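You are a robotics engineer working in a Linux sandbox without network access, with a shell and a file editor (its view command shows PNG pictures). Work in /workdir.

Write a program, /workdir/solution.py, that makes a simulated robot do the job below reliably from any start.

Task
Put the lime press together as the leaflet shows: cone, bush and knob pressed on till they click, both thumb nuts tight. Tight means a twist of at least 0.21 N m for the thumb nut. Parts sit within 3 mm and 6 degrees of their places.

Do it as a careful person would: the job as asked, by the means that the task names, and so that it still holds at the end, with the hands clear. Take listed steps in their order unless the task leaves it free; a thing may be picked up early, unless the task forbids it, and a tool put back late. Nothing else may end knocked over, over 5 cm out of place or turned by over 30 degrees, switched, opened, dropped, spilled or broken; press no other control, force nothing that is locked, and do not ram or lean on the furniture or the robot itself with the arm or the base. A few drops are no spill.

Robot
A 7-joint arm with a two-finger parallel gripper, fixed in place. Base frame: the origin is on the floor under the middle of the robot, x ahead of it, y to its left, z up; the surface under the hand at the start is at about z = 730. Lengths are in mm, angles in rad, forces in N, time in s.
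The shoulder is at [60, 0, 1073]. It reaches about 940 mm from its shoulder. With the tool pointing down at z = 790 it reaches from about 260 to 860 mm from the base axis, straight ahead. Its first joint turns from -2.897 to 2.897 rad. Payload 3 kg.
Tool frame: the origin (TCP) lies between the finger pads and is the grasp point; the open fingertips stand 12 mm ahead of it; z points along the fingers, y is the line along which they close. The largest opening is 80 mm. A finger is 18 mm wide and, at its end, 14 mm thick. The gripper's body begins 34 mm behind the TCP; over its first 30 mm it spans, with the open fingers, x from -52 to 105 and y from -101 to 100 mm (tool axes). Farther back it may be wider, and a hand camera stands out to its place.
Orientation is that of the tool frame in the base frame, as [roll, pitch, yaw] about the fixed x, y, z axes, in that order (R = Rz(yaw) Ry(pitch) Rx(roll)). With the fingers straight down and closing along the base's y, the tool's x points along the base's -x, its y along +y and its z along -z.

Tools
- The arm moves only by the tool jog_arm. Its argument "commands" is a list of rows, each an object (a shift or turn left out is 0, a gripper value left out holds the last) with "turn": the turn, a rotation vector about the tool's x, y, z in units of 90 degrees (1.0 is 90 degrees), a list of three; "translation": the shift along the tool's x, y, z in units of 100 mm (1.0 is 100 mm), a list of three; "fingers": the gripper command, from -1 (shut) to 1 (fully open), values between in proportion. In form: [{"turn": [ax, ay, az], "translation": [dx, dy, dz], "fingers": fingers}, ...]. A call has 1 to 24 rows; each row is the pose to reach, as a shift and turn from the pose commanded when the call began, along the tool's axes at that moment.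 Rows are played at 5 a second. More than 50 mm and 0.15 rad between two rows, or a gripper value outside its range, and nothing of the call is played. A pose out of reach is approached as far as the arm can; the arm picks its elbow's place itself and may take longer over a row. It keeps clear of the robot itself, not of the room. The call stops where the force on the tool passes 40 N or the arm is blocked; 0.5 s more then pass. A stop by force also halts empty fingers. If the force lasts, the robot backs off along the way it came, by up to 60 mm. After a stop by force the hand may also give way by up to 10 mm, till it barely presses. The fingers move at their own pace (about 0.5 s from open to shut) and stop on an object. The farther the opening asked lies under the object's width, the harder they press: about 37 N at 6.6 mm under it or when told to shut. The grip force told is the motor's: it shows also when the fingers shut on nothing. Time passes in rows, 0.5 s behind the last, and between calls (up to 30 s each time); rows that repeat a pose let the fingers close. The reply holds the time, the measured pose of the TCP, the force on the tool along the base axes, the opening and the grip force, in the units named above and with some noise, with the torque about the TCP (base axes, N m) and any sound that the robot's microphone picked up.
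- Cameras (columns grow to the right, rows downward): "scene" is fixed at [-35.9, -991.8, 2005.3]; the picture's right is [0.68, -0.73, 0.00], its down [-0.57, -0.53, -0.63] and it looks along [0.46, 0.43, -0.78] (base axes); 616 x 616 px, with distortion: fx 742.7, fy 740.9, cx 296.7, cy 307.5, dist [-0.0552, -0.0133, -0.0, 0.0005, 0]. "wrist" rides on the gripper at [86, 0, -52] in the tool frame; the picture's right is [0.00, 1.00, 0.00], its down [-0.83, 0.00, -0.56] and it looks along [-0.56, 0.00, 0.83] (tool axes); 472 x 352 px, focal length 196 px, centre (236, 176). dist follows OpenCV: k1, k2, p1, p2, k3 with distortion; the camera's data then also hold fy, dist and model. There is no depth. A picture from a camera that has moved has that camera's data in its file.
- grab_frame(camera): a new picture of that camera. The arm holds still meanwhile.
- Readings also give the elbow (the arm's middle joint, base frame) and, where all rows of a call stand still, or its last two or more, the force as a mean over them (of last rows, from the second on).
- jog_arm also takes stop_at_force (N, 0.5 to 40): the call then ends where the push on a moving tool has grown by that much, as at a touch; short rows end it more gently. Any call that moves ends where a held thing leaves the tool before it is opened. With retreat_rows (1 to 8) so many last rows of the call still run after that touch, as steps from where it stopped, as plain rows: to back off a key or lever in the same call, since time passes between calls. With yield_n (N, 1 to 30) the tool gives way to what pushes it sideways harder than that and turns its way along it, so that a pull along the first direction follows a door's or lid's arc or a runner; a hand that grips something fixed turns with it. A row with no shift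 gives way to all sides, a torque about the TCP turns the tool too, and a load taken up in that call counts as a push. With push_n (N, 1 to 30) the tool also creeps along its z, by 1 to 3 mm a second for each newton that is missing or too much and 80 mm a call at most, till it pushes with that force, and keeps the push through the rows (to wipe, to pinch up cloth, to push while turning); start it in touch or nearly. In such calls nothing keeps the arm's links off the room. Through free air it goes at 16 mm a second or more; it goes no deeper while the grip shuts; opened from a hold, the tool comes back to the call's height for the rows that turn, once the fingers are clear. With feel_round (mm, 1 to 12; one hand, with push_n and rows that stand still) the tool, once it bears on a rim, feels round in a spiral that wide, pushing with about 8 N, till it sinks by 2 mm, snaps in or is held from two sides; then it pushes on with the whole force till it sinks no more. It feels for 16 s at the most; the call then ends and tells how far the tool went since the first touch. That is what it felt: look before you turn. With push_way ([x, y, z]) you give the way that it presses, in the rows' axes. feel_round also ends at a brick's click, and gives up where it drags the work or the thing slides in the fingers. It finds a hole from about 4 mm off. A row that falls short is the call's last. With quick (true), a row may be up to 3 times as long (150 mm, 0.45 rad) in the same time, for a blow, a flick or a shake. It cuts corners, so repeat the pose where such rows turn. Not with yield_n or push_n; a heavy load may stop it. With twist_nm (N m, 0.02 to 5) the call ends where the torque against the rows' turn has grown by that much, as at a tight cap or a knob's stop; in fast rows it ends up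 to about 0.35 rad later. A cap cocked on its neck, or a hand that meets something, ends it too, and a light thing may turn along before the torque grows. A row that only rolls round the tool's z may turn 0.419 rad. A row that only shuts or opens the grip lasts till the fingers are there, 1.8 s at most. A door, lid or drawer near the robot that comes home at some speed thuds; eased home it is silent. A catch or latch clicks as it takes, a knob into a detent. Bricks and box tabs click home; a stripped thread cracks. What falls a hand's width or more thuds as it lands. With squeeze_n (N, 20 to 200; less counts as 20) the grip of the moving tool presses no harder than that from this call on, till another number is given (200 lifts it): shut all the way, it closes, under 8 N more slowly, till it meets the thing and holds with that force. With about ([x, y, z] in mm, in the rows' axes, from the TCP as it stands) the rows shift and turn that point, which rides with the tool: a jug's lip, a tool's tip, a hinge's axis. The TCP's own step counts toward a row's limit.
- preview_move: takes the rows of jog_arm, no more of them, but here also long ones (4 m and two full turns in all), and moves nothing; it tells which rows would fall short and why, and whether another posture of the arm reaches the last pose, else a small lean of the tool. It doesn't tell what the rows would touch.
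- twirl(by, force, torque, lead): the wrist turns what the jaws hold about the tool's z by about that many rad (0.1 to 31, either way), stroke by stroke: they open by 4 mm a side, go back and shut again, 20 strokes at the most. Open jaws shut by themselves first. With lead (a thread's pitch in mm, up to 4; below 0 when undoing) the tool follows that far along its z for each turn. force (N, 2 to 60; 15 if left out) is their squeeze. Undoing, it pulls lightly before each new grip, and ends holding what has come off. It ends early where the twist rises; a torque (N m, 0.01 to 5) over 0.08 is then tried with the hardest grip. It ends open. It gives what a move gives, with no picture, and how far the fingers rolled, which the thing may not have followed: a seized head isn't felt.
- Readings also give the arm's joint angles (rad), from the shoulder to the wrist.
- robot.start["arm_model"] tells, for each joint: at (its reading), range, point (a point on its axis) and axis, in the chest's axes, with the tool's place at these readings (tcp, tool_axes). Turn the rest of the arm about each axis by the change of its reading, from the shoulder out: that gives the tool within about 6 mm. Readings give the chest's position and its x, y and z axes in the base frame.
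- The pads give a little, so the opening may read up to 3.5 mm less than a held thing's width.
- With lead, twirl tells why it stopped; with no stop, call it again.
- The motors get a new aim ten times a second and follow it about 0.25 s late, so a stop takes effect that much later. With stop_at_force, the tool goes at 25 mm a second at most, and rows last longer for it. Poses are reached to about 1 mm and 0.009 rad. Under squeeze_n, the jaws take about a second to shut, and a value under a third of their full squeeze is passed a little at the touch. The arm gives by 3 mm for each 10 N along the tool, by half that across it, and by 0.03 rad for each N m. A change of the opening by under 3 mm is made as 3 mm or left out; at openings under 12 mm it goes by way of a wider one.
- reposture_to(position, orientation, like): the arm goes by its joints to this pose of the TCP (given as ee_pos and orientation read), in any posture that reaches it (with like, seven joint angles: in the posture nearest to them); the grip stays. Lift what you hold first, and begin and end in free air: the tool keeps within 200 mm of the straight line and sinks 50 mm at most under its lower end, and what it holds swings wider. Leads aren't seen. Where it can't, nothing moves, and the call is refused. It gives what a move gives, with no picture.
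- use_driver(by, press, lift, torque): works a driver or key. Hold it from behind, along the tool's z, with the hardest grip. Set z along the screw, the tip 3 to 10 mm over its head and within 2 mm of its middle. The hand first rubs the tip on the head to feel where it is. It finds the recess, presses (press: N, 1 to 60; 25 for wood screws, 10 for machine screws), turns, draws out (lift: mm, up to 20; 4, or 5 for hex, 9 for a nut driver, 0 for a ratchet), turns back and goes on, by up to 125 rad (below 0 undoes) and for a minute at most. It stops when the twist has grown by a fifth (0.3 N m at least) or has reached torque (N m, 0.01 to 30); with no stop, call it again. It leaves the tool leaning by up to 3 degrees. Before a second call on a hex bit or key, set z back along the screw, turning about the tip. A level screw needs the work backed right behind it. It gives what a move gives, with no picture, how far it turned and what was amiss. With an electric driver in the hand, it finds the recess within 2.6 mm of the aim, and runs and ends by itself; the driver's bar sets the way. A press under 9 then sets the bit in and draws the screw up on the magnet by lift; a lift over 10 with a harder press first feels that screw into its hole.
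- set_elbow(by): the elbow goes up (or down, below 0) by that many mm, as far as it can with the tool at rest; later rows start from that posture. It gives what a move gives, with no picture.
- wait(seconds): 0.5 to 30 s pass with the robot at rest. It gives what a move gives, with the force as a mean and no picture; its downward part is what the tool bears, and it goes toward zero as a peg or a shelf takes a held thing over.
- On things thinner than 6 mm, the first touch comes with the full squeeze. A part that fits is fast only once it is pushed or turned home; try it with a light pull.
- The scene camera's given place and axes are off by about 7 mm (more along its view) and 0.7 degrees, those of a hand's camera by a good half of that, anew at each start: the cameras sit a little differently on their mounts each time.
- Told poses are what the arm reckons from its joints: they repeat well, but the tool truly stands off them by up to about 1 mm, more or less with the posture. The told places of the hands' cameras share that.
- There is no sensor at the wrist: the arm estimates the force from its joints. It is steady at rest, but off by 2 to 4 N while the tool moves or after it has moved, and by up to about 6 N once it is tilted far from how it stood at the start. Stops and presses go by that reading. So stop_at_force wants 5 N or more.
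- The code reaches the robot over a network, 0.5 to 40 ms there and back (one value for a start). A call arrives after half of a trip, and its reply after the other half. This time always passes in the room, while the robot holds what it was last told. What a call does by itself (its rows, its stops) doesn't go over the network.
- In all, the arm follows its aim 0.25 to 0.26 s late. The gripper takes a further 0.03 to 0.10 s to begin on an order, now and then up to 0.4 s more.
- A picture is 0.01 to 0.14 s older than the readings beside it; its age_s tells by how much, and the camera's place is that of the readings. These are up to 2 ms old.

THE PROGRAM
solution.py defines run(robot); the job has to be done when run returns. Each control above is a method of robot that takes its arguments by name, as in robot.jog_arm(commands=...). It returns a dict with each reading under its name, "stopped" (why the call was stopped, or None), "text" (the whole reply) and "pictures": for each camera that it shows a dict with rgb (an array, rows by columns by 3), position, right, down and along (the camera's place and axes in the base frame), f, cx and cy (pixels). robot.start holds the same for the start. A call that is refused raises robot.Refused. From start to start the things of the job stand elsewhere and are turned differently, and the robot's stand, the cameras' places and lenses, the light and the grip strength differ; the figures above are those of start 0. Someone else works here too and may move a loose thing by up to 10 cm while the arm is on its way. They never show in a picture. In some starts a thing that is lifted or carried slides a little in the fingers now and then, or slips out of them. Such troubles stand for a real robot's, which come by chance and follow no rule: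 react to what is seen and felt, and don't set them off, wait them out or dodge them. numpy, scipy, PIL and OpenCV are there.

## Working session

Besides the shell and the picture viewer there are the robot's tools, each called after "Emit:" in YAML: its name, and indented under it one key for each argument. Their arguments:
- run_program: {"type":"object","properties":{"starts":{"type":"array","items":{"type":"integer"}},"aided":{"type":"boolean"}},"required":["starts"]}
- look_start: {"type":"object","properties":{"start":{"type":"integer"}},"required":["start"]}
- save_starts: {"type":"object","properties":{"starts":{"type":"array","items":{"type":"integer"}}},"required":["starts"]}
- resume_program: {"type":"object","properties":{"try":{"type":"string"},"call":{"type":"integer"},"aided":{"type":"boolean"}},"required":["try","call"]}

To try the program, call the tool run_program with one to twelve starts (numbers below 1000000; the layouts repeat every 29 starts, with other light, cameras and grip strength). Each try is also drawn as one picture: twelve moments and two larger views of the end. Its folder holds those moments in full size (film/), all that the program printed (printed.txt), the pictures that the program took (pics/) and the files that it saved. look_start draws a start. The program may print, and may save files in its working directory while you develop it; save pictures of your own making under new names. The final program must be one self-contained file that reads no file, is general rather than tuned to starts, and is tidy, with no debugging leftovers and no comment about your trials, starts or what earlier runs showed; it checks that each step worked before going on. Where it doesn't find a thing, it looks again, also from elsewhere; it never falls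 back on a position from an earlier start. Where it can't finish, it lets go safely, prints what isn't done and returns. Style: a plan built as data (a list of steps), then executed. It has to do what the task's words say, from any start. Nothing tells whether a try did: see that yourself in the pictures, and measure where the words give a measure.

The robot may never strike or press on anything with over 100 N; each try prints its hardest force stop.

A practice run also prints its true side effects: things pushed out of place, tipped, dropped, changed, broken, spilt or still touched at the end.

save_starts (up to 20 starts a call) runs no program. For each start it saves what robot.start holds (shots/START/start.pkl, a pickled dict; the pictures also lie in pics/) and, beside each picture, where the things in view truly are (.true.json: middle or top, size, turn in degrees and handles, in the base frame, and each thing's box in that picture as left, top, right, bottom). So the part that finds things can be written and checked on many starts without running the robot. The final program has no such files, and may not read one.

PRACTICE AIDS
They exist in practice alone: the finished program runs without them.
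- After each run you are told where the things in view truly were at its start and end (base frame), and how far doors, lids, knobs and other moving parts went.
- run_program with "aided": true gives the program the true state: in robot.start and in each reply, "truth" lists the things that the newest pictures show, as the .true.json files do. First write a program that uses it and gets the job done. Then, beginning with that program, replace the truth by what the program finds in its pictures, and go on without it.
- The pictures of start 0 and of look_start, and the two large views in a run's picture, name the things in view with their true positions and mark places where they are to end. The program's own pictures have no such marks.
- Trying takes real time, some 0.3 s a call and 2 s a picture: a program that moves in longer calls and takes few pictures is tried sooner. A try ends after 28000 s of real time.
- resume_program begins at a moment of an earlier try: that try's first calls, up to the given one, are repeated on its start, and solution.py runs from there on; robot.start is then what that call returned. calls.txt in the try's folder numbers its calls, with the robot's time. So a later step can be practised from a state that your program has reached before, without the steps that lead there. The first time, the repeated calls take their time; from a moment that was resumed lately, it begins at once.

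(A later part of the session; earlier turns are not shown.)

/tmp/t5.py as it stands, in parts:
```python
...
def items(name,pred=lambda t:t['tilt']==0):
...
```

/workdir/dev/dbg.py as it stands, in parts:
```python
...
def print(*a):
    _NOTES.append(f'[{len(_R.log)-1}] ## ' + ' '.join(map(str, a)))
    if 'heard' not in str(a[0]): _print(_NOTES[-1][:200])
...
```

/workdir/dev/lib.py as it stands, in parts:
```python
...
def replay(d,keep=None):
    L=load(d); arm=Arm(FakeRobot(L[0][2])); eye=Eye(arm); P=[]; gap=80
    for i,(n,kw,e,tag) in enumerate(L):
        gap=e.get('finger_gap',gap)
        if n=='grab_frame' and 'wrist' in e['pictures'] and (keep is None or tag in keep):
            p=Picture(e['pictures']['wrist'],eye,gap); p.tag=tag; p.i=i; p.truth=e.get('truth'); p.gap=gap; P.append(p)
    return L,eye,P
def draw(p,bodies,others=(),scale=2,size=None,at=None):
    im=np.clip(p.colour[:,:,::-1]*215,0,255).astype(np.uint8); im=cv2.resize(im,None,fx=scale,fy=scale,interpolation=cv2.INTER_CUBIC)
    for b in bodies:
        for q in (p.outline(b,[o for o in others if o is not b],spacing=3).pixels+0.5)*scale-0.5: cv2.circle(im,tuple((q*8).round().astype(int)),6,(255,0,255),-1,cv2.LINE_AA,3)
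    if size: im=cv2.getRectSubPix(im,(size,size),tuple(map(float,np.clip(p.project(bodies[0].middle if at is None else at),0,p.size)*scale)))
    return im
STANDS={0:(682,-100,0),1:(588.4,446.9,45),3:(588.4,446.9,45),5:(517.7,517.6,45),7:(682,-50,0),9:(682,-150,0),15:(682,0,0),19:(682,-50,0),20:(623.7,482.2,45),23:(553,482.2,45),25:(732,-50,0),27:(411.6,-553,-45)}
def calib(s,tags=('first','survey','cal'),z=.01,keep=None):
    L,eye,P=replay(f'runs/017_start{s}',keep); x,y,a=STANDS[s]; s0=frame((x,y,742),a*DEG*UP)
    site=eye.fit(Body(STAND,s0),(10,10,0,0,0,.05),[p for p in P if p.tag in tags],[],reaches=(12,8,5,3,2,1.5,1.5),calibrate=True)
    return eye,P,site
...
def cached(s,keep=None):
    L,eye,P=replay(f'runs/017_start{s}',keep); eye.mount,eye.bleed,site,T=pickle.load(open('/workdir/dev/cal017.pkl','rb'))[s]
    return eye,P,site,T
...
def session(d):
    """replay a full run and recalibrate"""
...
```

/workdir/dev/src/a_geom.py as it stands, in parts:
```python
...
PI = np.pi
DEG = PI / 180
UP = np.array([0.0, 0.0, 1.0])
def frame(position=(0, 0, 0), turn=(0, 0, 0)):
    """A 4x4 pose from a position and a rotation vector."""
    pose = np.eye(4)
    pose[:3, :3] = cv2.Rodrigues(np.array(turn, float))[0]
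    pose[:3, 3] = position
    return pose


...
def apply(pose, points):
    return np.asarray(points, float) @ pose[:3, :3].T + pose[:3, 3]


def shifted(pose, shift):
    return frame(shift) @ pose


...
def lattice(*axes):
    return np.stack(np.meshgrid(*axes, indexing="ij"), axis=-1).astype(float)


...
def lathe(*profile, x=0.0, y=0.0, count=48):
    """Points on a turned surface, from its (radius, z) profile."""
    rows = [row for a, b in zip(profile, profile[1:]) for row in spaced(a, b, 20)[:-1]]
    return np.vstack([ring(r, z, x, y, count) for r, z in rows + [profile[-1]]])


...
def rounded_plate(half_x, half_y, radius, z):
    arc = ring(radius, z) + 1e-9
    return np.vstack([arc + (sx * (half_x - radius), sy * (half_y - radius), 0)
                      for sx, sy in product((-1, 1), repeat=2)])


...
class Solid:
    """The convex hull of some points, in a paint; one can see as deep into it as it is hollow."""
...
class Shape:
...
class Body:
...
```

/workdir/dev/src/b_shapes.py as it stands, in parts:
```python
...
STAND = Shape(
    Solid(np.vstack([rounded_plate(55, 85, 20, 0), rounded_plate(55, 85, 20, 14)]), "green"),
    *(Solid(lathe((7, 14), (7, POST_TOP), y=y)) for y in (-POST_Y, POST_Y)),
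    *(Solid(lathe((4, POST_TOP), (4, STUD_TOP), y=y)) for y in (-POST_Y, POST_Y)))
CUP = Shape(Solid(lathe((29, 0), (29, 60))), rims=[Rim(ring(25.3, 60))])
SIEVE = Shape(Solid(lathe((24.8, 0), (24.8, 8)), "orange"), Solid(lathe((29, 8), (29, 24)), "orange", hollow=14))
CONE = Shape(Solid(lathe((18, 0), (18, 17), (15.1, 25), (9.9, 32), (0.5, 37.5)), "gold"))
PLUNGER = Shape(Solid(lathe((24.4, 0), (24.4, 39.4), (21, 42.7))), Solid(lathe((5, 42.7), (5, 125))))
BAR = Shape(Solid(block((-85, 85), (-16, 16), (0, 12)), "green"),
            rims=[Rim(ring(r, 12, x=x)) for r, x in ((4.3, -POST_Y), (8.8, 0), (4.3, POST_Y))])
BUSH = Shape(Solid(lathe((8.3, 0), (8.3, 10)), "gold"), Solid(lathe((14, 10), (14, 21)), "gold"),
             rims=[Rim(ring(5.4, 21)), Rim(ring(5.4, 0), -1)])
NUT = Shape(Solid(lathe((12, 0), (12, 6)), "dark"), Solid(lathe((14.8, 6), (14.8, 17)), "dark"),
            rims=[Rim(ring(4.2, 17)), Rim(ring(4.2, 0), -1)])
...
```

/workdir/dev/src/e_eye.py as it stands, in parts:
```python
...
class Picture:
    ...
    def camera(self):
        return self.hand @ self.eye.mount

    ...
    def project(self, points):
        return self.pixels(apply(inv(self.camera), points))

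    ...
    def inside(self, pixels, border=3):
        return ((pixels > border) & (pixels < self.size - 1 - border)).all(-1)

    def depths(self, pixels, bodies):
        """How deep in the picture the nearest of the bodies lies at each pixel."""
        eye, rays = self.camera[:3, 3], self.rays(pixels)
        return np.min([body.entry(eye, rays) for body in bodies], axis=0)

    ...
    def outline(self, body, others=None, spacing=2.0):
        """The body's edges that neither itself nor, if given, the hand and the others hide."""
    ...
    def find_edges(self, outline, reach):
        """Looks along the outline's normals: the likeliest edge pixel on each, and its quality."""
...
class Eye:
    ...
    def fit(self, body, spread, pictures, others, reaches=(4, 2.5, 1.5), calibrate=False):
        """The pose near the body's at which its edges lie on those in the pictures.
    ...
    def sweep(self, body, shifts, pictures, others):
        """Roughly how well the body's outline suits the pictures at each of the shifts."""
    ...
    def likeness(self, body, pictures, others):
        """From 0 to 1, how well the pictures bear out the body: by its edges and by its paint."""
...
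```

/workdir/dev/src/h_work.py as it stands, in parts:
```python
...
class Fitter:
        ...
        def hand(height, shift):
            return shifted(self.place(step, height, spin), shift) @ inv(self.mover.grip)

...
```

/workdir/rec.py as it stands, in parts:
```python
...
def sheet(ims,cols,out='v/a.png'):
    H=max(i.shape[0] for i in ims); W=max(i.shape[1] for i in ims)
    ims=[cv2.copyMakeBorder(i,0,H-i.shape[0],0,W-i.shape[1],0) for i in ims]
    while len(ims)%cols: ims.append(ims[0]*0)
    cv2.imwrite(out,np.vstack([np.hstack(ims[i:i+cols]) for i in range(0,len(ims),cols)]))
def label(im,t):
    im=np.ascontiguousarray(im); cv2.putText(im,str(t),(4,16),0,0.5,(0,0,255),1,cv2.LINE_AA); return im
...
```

View /workdir/start0/pics/000_scene.png

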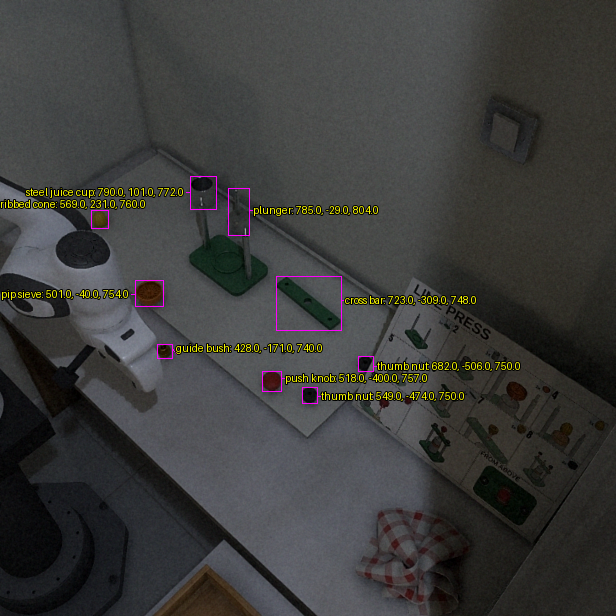

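```bash
cd /workdir; awk -F'[][]' '$2>=175 && $2<=330' runs/022_start13/notes.txt | cut -c1-170 | grep -v ' grip ' 
```

```text
[175] track 0.37 [ 0.66 -0.02] -0.08 rough [0.6  0.06] dz -0.67 [681.89  -0.01]
[178] insert [0. 0.] short by 0.1 [1.1, 0.5, -0.4] off [-0.31 -0.42]
[184] track 0.57 [-0.68  0.05] 0.22 rough [-0.57 -0.24] dz 0.09 [681.22   0.05]
[184] confirm cross bar [0.61 0.62] [-0.42  0.72  0.  ] [-0.63  0.76  0.66] [680.6   0.8 898.7] t0 (true [681.0, 1.0, 898.0] t0)
[189] inspect bush 0.85 [ 543.2 -123.8  753. ] t0 (true [544.0, -124.0, 752.0] t0)
[192] hover 0.81 [ 0.08 -0.03  0.  ] cost 0.07 lean 0
[195] gap 26.5
[198] ##   [198] STOPPED jog_arm: stopped in row 3: the held thing left the tool; the commanded pose is now the measured one F=[-0.4, 0.9, -0.6] p=[542.8, -123.6, 864.3]
[198] ## Trouble: the bush slipped out of the fingers
[205] find bush 0.76 False
[209] inspect bush 0.85 [ 544.2 -124.8  753.1] t0 (true [545.0, -125.0, 752.0] t0)
[212] hover 0.85 [0.19 0.13 0.  ] cost 0.07 lean 0
[215] gap 26.5
[219] line up 90 drop 1 cost 0.65
[220] track 0.72 [0.02 0.27] -0.03 rough [0.06 0.23] dz -0.37 [681.24   0.31]
[223] insert [-0.96 -0.83] short by 0.8 [0.0, 0.9, 3.2] off [-0.16 -0.52]
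[224] push 14 918.1 [-2.6, 1.2, 12.9]       
[225] push 20 917.9 [-2.3, 1.6, 19.6]        
[226] ##   [226] heard snap in jog_arm
[226] push 25 916.3 [-4.7, -0.8, 23.8]         snap
[233] track 0.71 [0.3  0.04] -0.12 rough [0.41 0.05] dz 0.11 [681.54   0.36]
[233] confirm bush [0.5  0.55] [ 0.36 -0.02  0.  ] [-0.22 -0.16  1.36] [681.3   0.2 905.9] t1 (true [682.0, 0.0, 905.0] t0)
[240] inspect thumb nut 0.61 [619.3 118.9 751. ] t0 (true [620.0, 119.0, 750.0] t0)
[244] hover 0.51 [ 0.4 -0.2  0. ] cost 0.39 lean 0
[247] gap 28.9
[252] line up -90 drop 7 cost 2.13
[253] track 0.54 [0.42 0.47] -0.01 rough [0.23 0.11] dz 0.4 [681.96   0.83]
[255] insert [0. 0.] short by 1.4 [1.2, 1.6, 2.0] off [ 0.26 -0.98]
[256] twirl [681.6 -68.  923.8] None 12.008
[257] twirl [681.8 -68.7 921.4] None 12.008
[258] twirl [681.4 -68.5 919.7] None 12.008
[259] twirl [681.5 -68.6 919.2] the twist at the wrist rose to the torque asked for 1.798
[264] track 0.71 [-0.79 -1.08] -0.29 rough [-0.88 -1.13] dz 0.17 [681.17  -0.25]
[264] confirm thumb nut [0.53 0.53] [-0.06 -0.12  0.  ] [ 0.02 -0.16  0.38] [680.7 -68.4 912.9] t0 (true [681.0, -68.0, 912.0] t0)
[269] inspect thumb nut 0.46 [ 703.3 -347.8  751.2] t0 (true [704.0, -348.0, 750.0] t0)
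[272] hover 0.42 [-0.01  0.04  0.  ] cost 0.08 lean 0
[275] gap 29.2
[280] line up -90 drop 7 cost 2.15
[281] track 0.3 [ 0.74 -4.87] 0.15 rough [ 0.43 -3.98] dz 0.02 [681.87  -5.13]
[283] insert [0. 0.] short by 7.4 [-0.5, 2.1, 4.3] off [ 0.48 -0.34]
[285] track 0.36 [-0.96  2.94] -0.12 rough [-0.92  2.8 ] dz 0.09 [680.93  -2.19]
[287] insert [0. 0.] short by 6.7 [0.1, 0.4, 2.3] off [0.26 0.8 ]
[289] track 0.34 [0.26 0.51] 0.1 rough [ 0.21 -0.5 ] dz -0.36 [681.19  -1.68]
[291] insert [0.01 1.  ] short by 1.8 [3.4, 2.5, 0.6] off [0.36 0.76]
[292] twirl [681.7  67.2 924.3] None 12.008
[293] twirl [681.4  67.2 922.1] None 12.008
[294] twirl [681.6  67.4 919.8] None 12.008
[295] twirl [681.6  67.7 919.4] the twist at the wrist rose to the torque asked for 1.571
[300] track 0.53 [0.07 1.37] -0.07 rough [0.04 1.6 ] dz 0.08 [681.27  -0.31]
[300] confirm thumb nut [0.63 0.63] [-0.54  0.16  0.  ] [-0.55  0.14  0.3 ] [681.1  67.8 912.8] t1 (true [682.0, 68.0, 912.0] t0)
[305] inspect knob 0.7 [ 565.9 -314.7  757.3] t0 (true [567.0, -315.0, 757.0] t0)
[308] hover 0.84 [0.27 0.43 0.  ] cost 0.08 lean 0
[311] gap 36.7
[316] line up 75 drop 1 cost 0.32
[317] track 0.94 [-0.22  0.3 ] 0.19 rough [-0.15  0.23] dz -0.22 [681.06  -0.  ]
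[319] insert [-0.97 -0.83] short by 6.2 [0.6, 2.0, 2.6] off [-1.23 -1.1 ]
[321] track 0.94 [-0.22 -0.27] 0.05 rough [-0.18 -0.31] dz -0.14 [680.84  -0.27]
[324] insert [-0.97 -0.83] short by 6.2 [0.0, 0.2, 2.6] off [ 0.29 -0.34]
[326] track 0.95 [0.01 0.16] -0.03 rough [0.06 0.1 ] dz -0.2 [680.85  -0.11]
[329] insert [-1.23 -1.8 ] short by 6.4 [2.4, 2.4, 2.2] off [-1.07 -0.76]
```

```bash
cd /workdir; cat dev/x1.py; python3 rec.py runs/022_start13 1 3 253:291 ; sed -n 250,256p runs/022_start13/calls.txt | cut -c1-200
```

```text
def _run(robot):
    mover = Mover(Arm(robot), Bench([Part(pose=None, **entry) for entry in KIT]))
    scout = Scout(mover); hands = Hands(scout); fitter = Fitter(hands); scout.begin(); arm = mover.arm
    P = {p.name: p for p in mover.bench.parts}
    for name, holds in (('cross bar', (13.2, 17, 13.2, 17, 13.2, 17)), ('cone', (15, 20, 15, 20, 15, 20))):
        part = P[name]; res = []
        for hold in holds:
            part.hold = hold; stage = 'pick'
            try:
                hands.pick(part); g = mover.grip.copy(); stage = 'carry'
                if hands.skew < 0.1:
                    for y in (-150, 100):
                        mover.travel(mover.choose([mover.bench.site @ hand_frame((-190, y, 150), a * 0.5) for a in range(12)], 0, arm.gap))
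                pic = scout.eye.snap(); part.pose = pic.hand @ g
                s = inv(pic.hand) @ scout.eye.fit(part, (4, 0.3, 4, 0, 0.2, 0), [pic], [], reaches=(12, 8, 5, 3, 2, 1.5))
                res.append(f'{hold}:{(s-g)[2,3]:.1f}'); stage = 'stage'; hands.stage()
            except Trouble as t:
                res.append(f'{hold}:{stage} {str(t)[-30:]}')
                try: fitter.recover()
                except Trouble: pass
        _print(name, res)
250 385.6 s jog_arm
251 387.6 s reposture_to
252 389.4 s jog_arm
253 389.4 s grab_frame
254 390.4 s jog_arm
255 391.9 s jog_arm
256 440.8 s twirl
```

View /workdir/v/a.png

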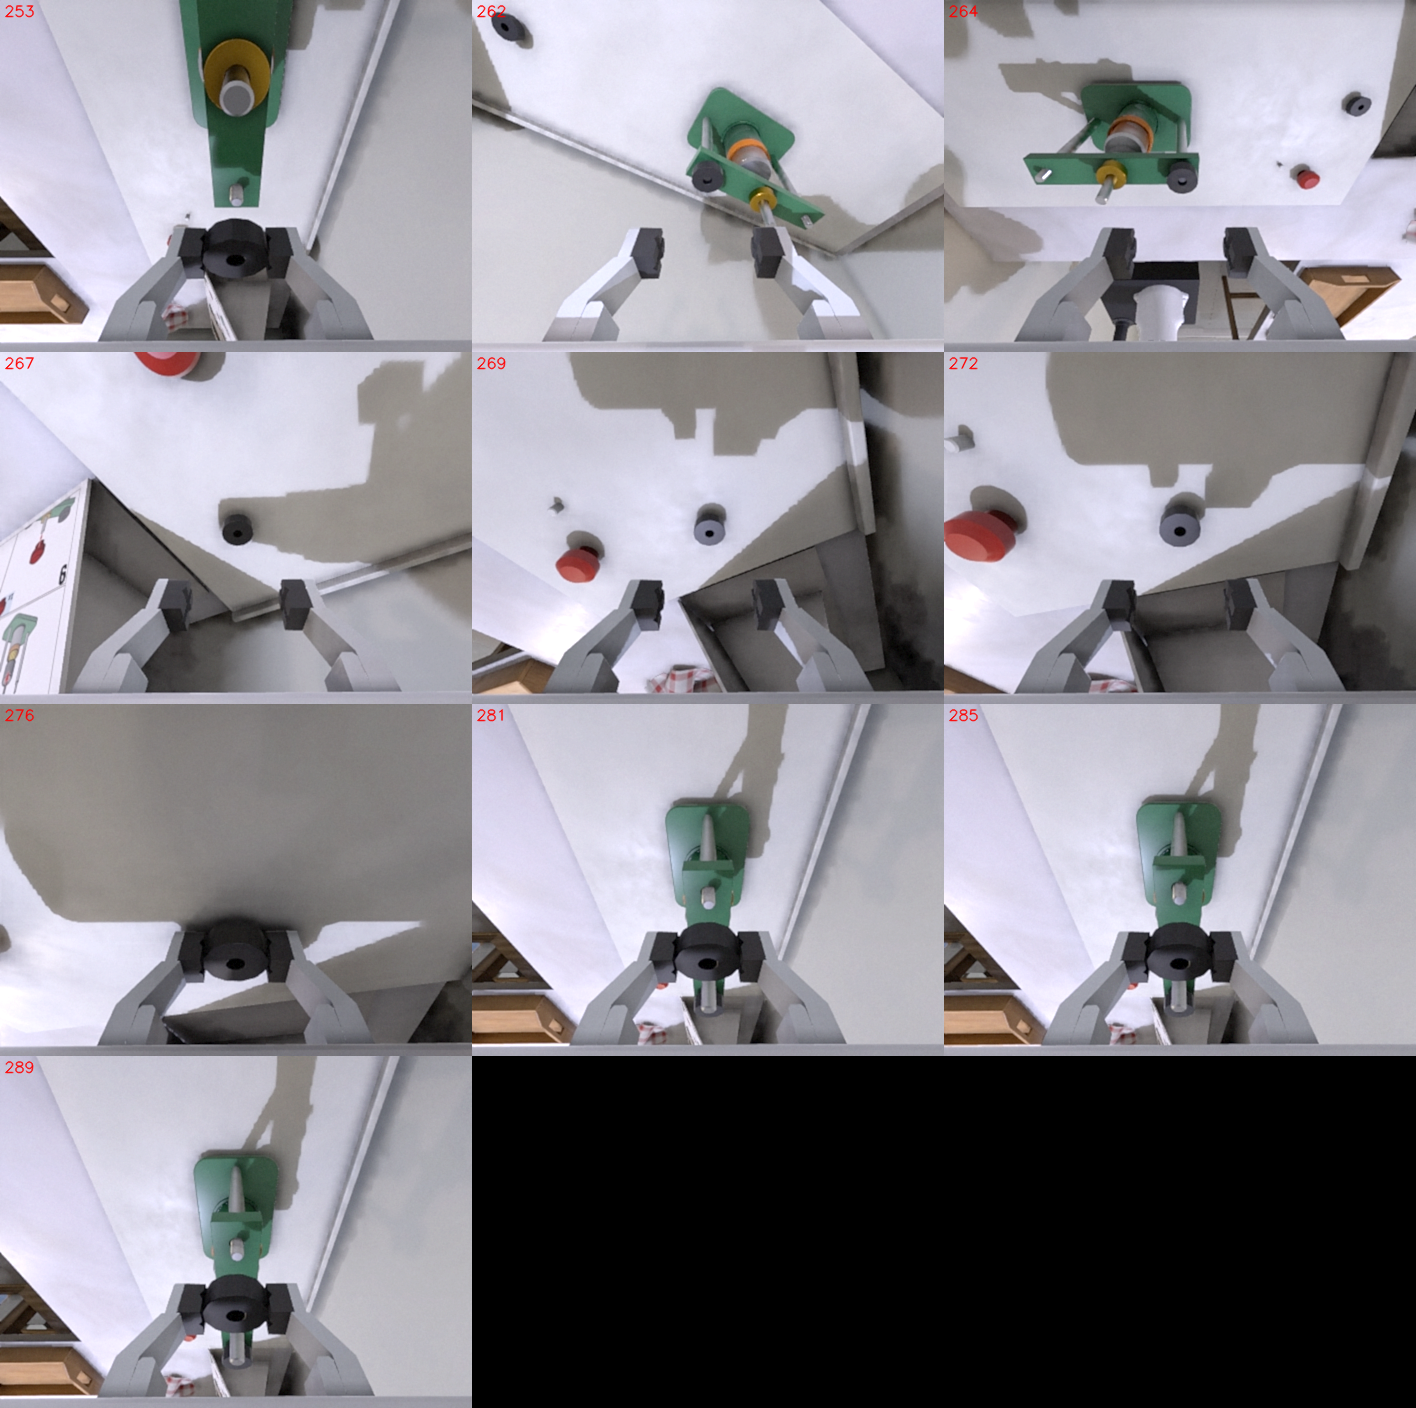

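```bash
cd /workdir; cat > /tmp/t1.py <<'E'
exec(open('/workdir/dev/lib.py').read())
L,eye,pic,site=session('runs/022_start13')
print(site)
st=Body(STAND,site)
def at(sh,z,y=0,spin=0): return Body(sh,site@frame((0,y,z),spin*UP))
others=[at(CUP,14),at(SIEVE,66),at(CONE,80),at(PLUNGER,80),at(BAR,150,0,PI/2),at(BUSH,152),at(NUT,162,-68)]
ims=[]
for i in (253,281,289):
    p=pic(i); nut=Body(NUT,p.hand@frame((0,0,14.5),(0,PI,0))); p.blinds.append(nut)
    ims.append(draw(p,[st],others,scale=4,size=640,at=apply(site,(0,68 if i>260 else -68,110))))
    for r in ((8,4,2.5),(3,2,1.5),(2,1.5,1.5)):
        T=eye.fit(st,(3,3,0,0,0,.03),[p],others,reaches=r); print(i,r,(inv(site)@T)[:3,3],eye.likeness(Body(STAND,T),[p],others))
    print(eye.likeness(st,[p],others))
sheet(ims,3)
E
python3 /tmp/t1.py
```

```text
[[  1.     0.     0.   681.42]
 [ -0.     1.     0.     0.07]
 [  0.     0.     1.   742.  ]
 [  0.     0.     0.     1.  ]]
253 (8, 4, 2.5) [0.35 0.92 0.  ] 0.537720352657748
253 (3, 2, 1.5) [0.34 0.85 0.  ] 0.5374430268119642
253 (2, 1.5, 1.5) [0.35 0.83 0.  ] 0.5379742186326156
0.5051630397018195
281 (8, 4, 2.5) [ 0.14 -4.42  0.  ] 0.2799059067744141
281 (3, 2, 1.5) [-0.18 -1.46  0.  ] 0.3119908945285841
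281 (2, 1.5, 1.5) [-0.16 -1.27  0.  ] 0.3110025068307594
0.28144179720144574
289 (8, 4, 2.5) [-0.29 -2.66  0.  ] 0.30054489656945016
289 (3, 2, 1.5) [-0.44 -1.75  0.  ] 0.3203940788880568
289 (2, 1.5, 1.5) [-0.42 -1.62  0.  ] 0.31840257278421336
0.29649364563943487
```

View /workdir/v/a.png

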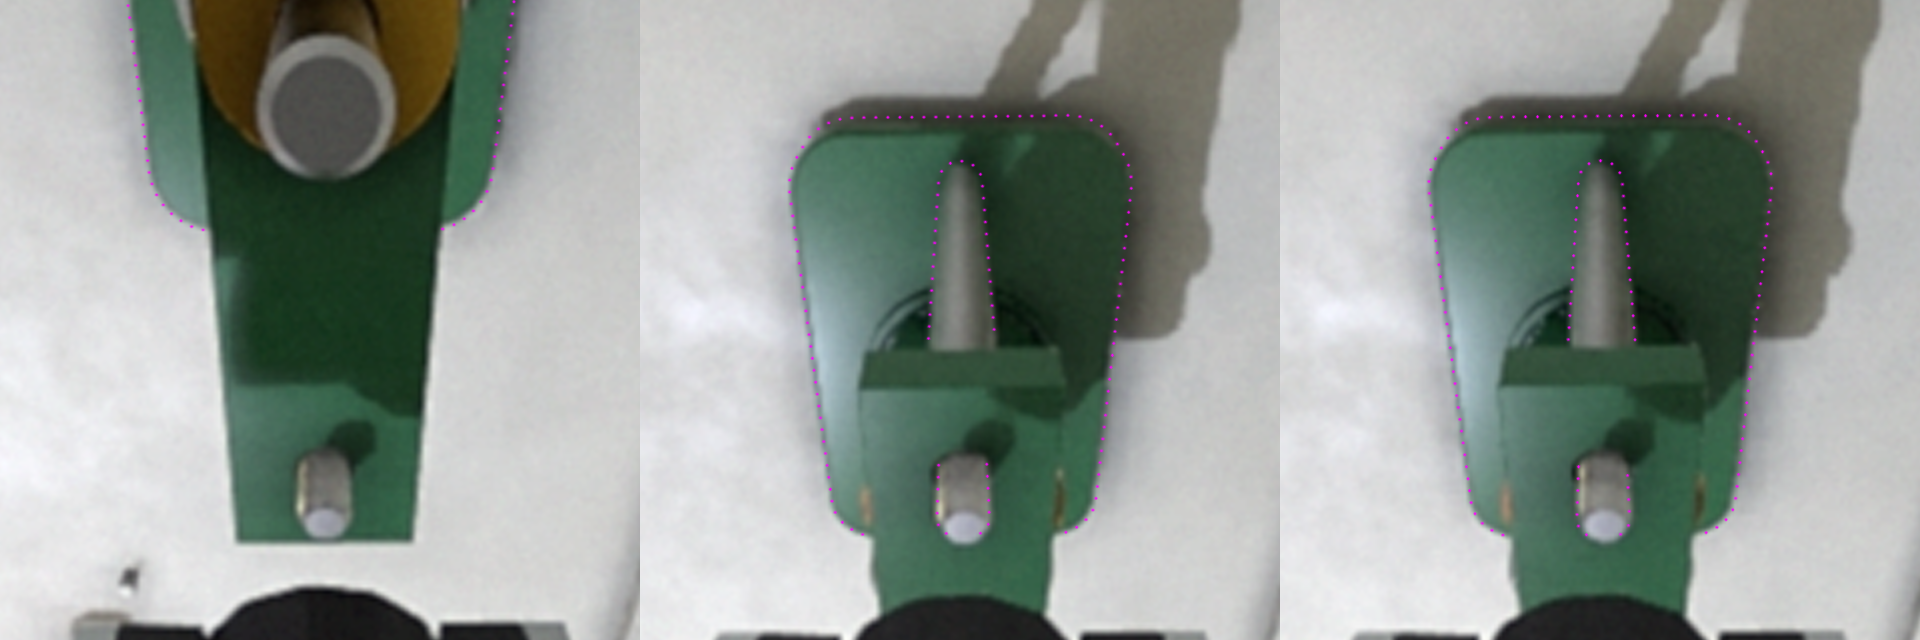

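```bash
cd /workdir; cat > /tmp/t2.py <<'E'
exec(open('/workdir/dev/lib.py').read())
L,eye,pic,site=session('runs/022_start13')
st=Body(STAND,site)
idx=[i for i,l in enumerate(L) if l[0]=='grab_frame']
print(idx[:40])
ims=[]
for i in (idx[3],idx[1],40,51,53,111,113,264):
    p=pic(i)
    ims.append(draw(p,[],[],scale=4,size=480,at=apply(site,(0,0,40))) if 0 else cv2.getRectSubPix(cv2.resize(np.clip(p.colour[:,:,::-1]*260,0,255).astype(np.uint8),None,fx=4,fy=4,interpolation=cv2.INTER_CUBIC),(480,480),tuple(map(float,4*p.project(apply(site,(0,0,30)))))))
sheet(ims,4)
E
python3 /tmp/t2.py
```

```text
[3, 5, 7, 9, 11, 13, 15, 17, 19, 21, 23, 25, 27, 29, 32, 36, 40, 42, 50, 53, 55, 57, 60, 64, 69, 71, 78, 80, 83, 85, 88, 92, 97, 99, 111, 113, 115, 117, 120, 125]Traceback (most recent call last):
  File "/tmp/t2.py", line 8, in <module>
    p=pic(i)
  File "<string>", line 67, in pic
KeyError: 'wrist'
```

View /workdir/v/a.png

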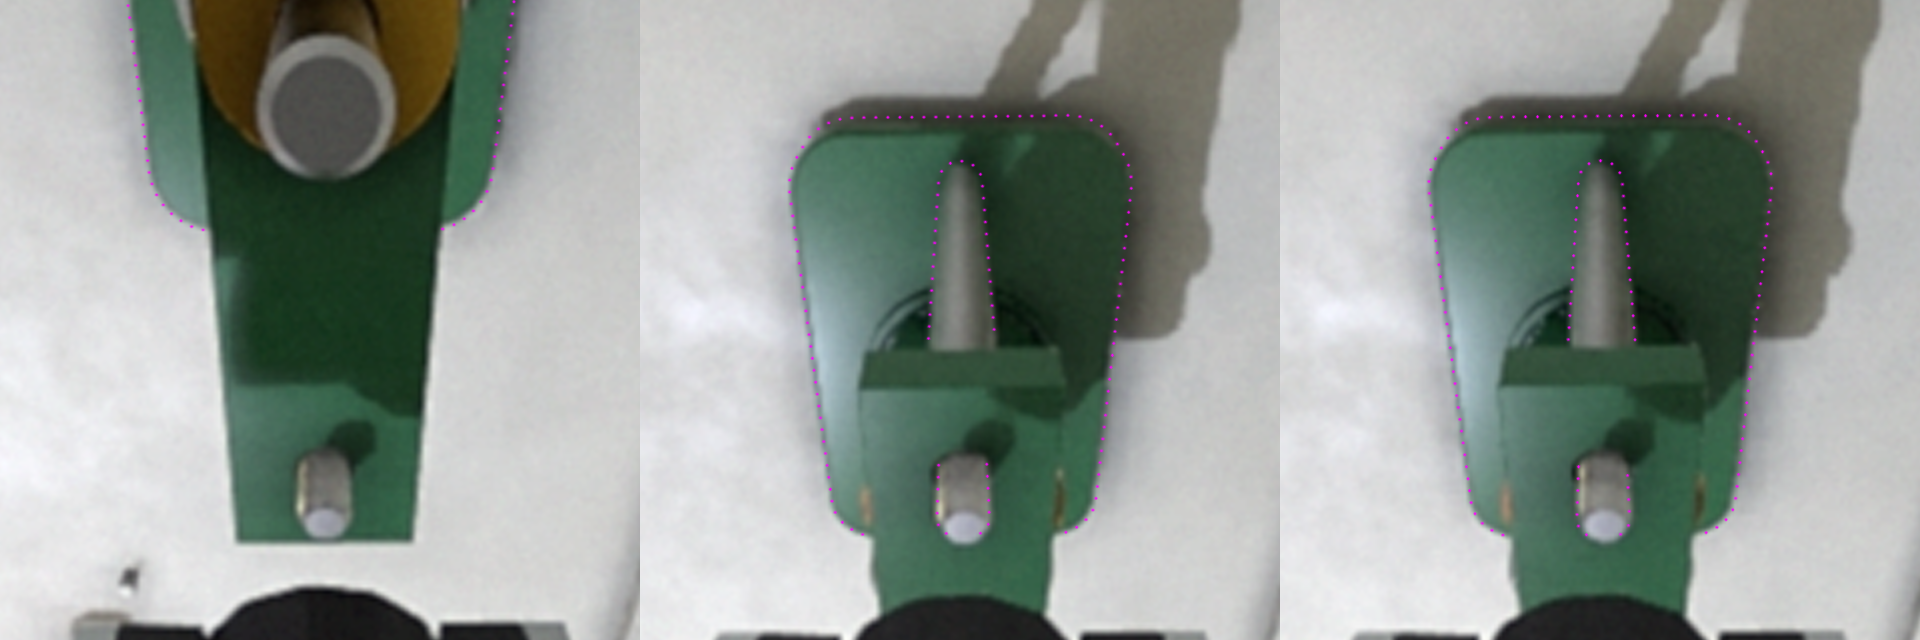

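```bash
cd /workdir; sed -i 's/40,51,53/40,50,53/' /tmp/t2.py; python3 /tmp/t2.py
```

```text
[3, 5, 7, 9, 11, 13, 15, 17, 19, 21, 23, 25, 27, 29, 32, 36, 40, 42, 50, 53, 55, 57, 60, 64, 69, 71, 78, 80, 83, 85, 88, 92, 97, 99, 111, 113, 115, 117, 120, 125]
```

View /workdir/v/a.png

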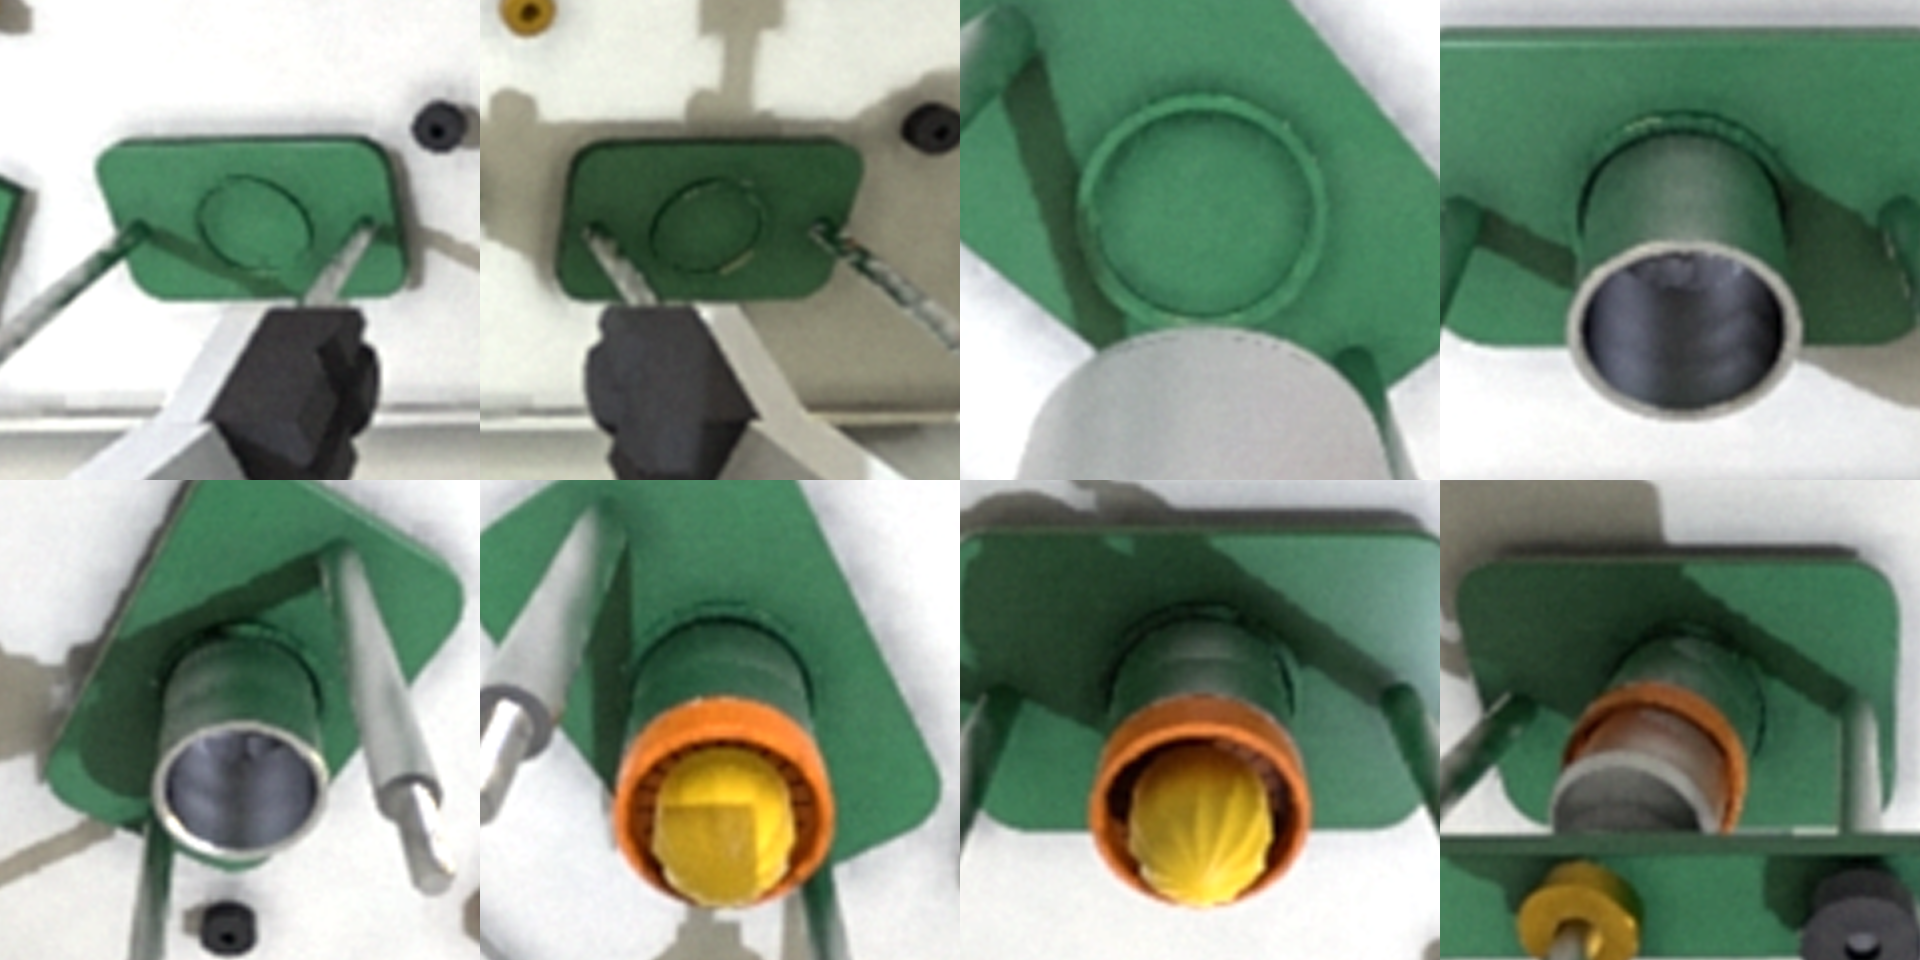

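```bash
cd /workdir; cat > /tmp/t3.py <<'E'
exec(open('/workdir/dev/lib.py').read())
def mk(z0,z1=14,hx=55,hy=85,r=20):
    return Shape(Solid(np.vstack([rounded_plate(hx,hy,r,z0), rounded_plate(hx,hy,r,z1)]), "green"),*STAND.solids[1:])
M={'A':mk(0),'B':mk(13.9),'C':mk(10)}
res={k:[] for k in M}
for s in (0,1,3,5,7,9,15,19,20,23,25,27):
    L,eye,P=replay(f'runs/017_start{s}',('first','survey','cal')); x,y,a=STANDS[s]; s0=frame((x,y,742),a*DEG*UP); out=f'{s}'
    for k,sh in M.items():
        eye.mount=eye.told_mount; eye.bleed=.25
        site=eye.fit(Body(sh,s0),(10,10,0,0,0,.05),P,[],reaches=(12,8,5,3,2,1.5,1.5),calibrate=True)
        e=[(inv(site)@eye.fit(Body(sh,site),(3,3,0,0,0,.03),[p],[],reaches=(8,4,2.5)))[:2,3] for p in P if p.tag=='cal']
        m=[]
        for p in P:
            o=p.outline(Body(sh,site),[])
            if len(o.points): f,q=p.find_edges(o,2); m+=list((((o.pixels-f)*o.normals).sum(1)-eye.bleed)[q>.5])
        res[k].append(np.sqrt(np.mean(np.square(e))))
        out+=f' | {k} rms {res[k][-1]:.2f} mad {np.median(np.abs(m)):.3f} n{len(m)} l{eye.likeness(Body(sh,site),P,[]):.2f} b{eye.bleed:.2f} {(inv(eye.told_mount)@eye.mount)[:3,3].round(1)}'
    print(out)
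print({k:np.mean(v) for k,v in res.items()})
E
python3 /tmp/t3.py
```

```text
0 | A rms 0.31 mad 0.269 n3213 l0.73 b0.27 [ 1.4  4.9 -4.1] | B rms 0.34 mad 0.279 n3201 l0.73 b0.19 [ 1.5  4.8 -4. ] | C rms 0.30 mad 0.280 n3228 l0.72 b0.20 [ 1.4  4.8 -4.1]
1 | A rms 0.27 mad 0.299 n3238 l0.68 b0.37 [ 0.6 -3.   1.1] | B rms 0.31 mad 0.309 n3225 l0.67 b0.24 [ 0.5 -2.9  1. ] | C rms 0.29 mad 0.312 n3219 l0.67 b0.23 [ 0.5 -3.   0.7]
3 | A rms 0.22 mad 0.305 n2985 l0.67 b0.42 [  1.2   1.7 -15.1] | B rms 0.35 mad 0.348 n2970 l0.64 b0.29 [  1.3   1.8 -15.3] | C rms 0.29 mad 0.330 n2959 l0.65 b0.25 [  1.3   1.7 -15.6]
5 | A rms 0.23 mad 0.225 n3238 l0.78 b0.29 [-2.5  5.4 -8.4] | B rms 0.35 mad 0.255 n3229 l0.75 b0.17 [-2.4  5.3 -8.6] | C rms 0.31 mad 0.265 n3232 l0.75 b0.14 [-2.4  5.3 -8.8]
7 | A rms 0.26 mad 0.282 n3324 l0.72 b0.25 [-2.5  3.4  2.9] | B rms 0.31 mad 0.271 n3328 l0.72 b0.17 [-2.5  3.2  2.9] | C rms 0.28 mad 0.287 n3344 l0.72 b0.20 [-2.5  3.3  2.9]
9 | A rms 0.29 mad 0.300 n3004 l0.61 b0.37 [ 3.   5.  -3.5] | B rms 0.46 mad 0.339 n2998 l0.58 b0.23 [ 3.1  4.9 -3.7] | C rms 0.44 mad 0.328 n2994 l0.59 b0.20 [ 3.  5. -4.]
15 | A rms 0.23 mad 0.268 n3236 l0.70 b0.36 [1.6 1.7 2.1] | B rms 0.36 mad 0.278 n3224 l0.68 b0.27 [1.6 1.8 2.1] | C rms 0.34 mad 0.278 n3252 l0.68 b0.22 [1.6 1.8 1.8]
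19 | A rms 0.28 mad 0.251 n3335 l0.75 b0.29 [ 1.2  0.9 -2.1] | B rms 0.33 mad 0.274 n3327 l0.74 b0.18 [ 1.2  0.9 -2.2] | C rms 0.33 mad 0.283 n3327 l0.73 b0.15 [ 1.1  1.  -2.5]
20 | A rms 0.28 mad 0.279 n3301 l0.73 b0.32 [-4.7 -0.6 -1.2] | B rms 0.33 mad 0.301 n3289 l0.71 b0.19 [-4.6 -0.7 -1.3] | C rms 0.31 mad 0.300 n3281 l0.71 b0.15 [-4.6 -0.6 -1.6]
23 | A rms 0.45 mad 0.291 n3313 l0.73 b0.28 [-0.9  2.6 -0.9] | B rms 0.44 mad 0.298 n3310 l0.72 b0.16 [-1.1  2.7 -1.1] | C rms 0.44 mad 0.321 n3304 l0.71 b0.12 [-1.2  2.7 -1.4]
25 | A rms 0.21 mad 0.243 n3147 l0.71 b0.43 [-4.8  3.8  1. ] | B rms 0.31 mad 0.276 n3147 l0.69 b0.31 [-4.7  3.8  1. ] | C rms 0.28 mad 0.266 n3156 l0.70 b0.28 [-4.8  3.8  0.7]
27 | A rms 0.36 mad 0.303 n3275 l0.69 b0.42 [-1.  -2.5 -2. ] | B rms 0.38 mad 0.320 n3260 l0.68 b0.32 [-1.  -2.5 -2.1] | C rms 0.39 mad 0.314 n3268 l0.68 b0.31 [-1.  -2.5 -2.4]
{'A': np.float64(0.2812954744822986), 'B': np.float64(0.355944654950413), 'C': np.float64(0.33320183271485354)}
```

```bash
cd /workdir
cat > /tmp/t4.py <<'E'
exec(open('/workdir/dev/lib.py').read())
ims=[]
for s in (0,1,3,5,7,9,15,19,20,23,25,27):
    eye,P,site,T=cached(s)
    pt=apply(site,(-95,-252,5))
    c=[p for p in P if p.inside(p.project(pt),25) and apply(inv(p.camera),pt)[2]>50 and np.isinf(p.depths(p.project(pt)[None],p.blinds))[0]]
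    c.sort(key=lambda p:norm(p.camera[:3,3]-pt))
    for p in c[:2]:
        im=cv2.resize(np.clip(p.colour[:,:,::-1]*200,0,255).astype(np.uint8),None,fx=4,fy=4,interpolation=cv2.INTER_CUBIC)
        q=(p.project(pt)+.5)*4
        im=cv2.getRectSubPix(im,(200,200),tuple(map(float,q))); cv2.circle(im,(100,100),2,(255,0,255),-1); ims.append(label(im,f'{s} d{norm(p.camera[:3,3]-pt):.0f}'))
sheet(ims,8)
E
python3 /tmp/t4.py
```

```text
(no output)
```

View /workdir/v/a.png

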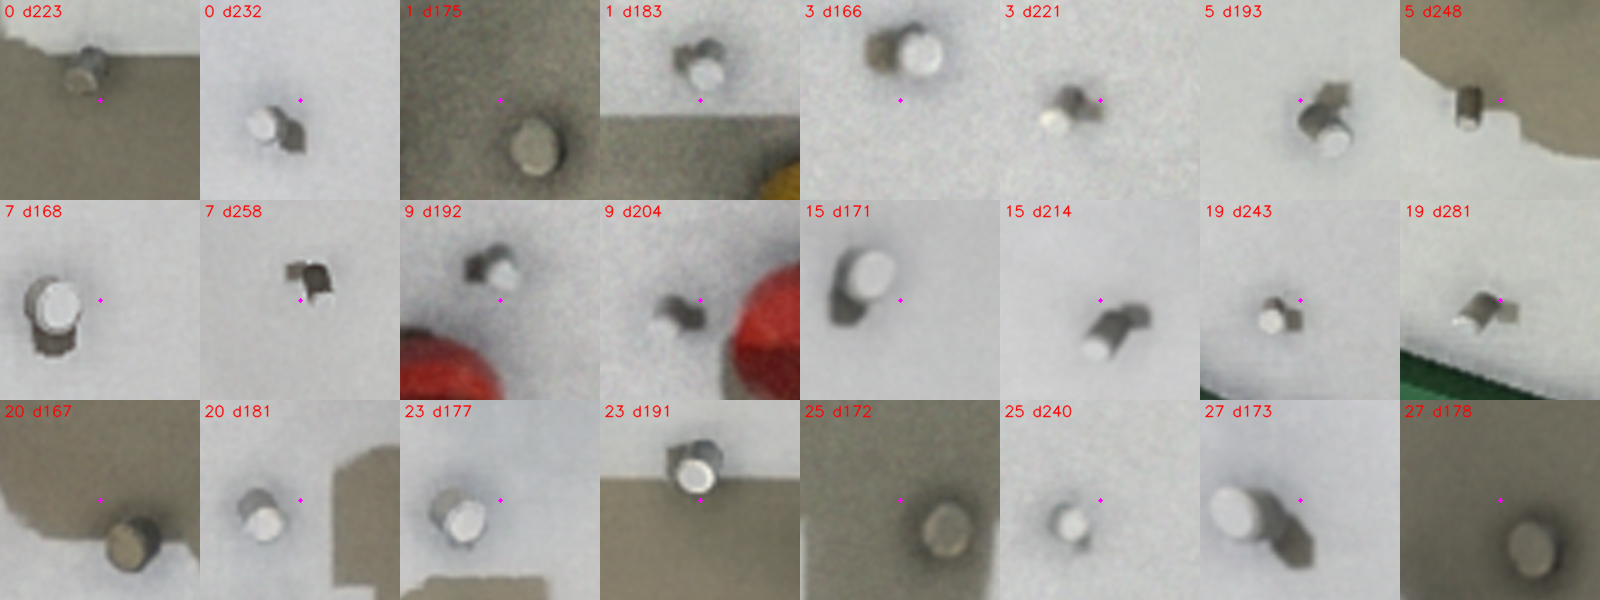

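```bash
cd /workdir; cat > /tmp/t5.py <<'E'
exec(open('/workdir/dev/lib.py').read())
PIN=Shape(Solid(lathe((5,0),(5,16))))
for s in (0,1,3,5,7,9,15,19,20,23,25,27):
    eye,P,site,T=cached(s)
    pt=apply(site,(-95,-252,5))
    c=[p for p in P if p.inside(p.project(pt),25) and 50<apply(inv(p.camera),pt)[2]<330 and np.isinf(p.depths(p.project(pt)[None],p.blinds))[0]]
    b=Body(PIN,site@frame((-95,-252,0))); sh=lattice(np.arange(-16,17,1.),np.arange(-16,17,1.),[0]).reshape(-1,3)
    b.pose=shifted(b.pose,sh[eye.sweep(b,sh,c,None).argmax()]); b.pose=eye.fit(b,(2,2,3,0,0,0),c,[])
    print(s,len(c),(inv(site)@b.pose)[:3,3],round(eye.likeness(b,c,[]),2))
E
python3 /tmp/t5.py
```

```text
0 9 [ -88.17 -258.01   -1.46] 0.41
1 11 [ -89.98 -259.66    1.68] 0.45
3 7 [ -89.99 -259.2     1.13] 0.4
5 5 [ -90.13 -260.77    1.5 ] 0.47
7 8 [ -89.13 -257.1    -0.53] 0.39
9 9 [ -90.02 -259.23    2.74] 0.37
15 7 [ -88.89 -257.45   -0.81] 0.36
19 7 [ -90.   -260.25    1.69] 0.49
20 13 [ -88.76 -257.93   -1.68] 0.38
23 10 [ -90.45 -259.33    1.58] 0.44
25 6 [ -89.39 -259.26    1.43] 0.44
27 12 [ -89.54 -259.42    0.2 ] 0.42
```

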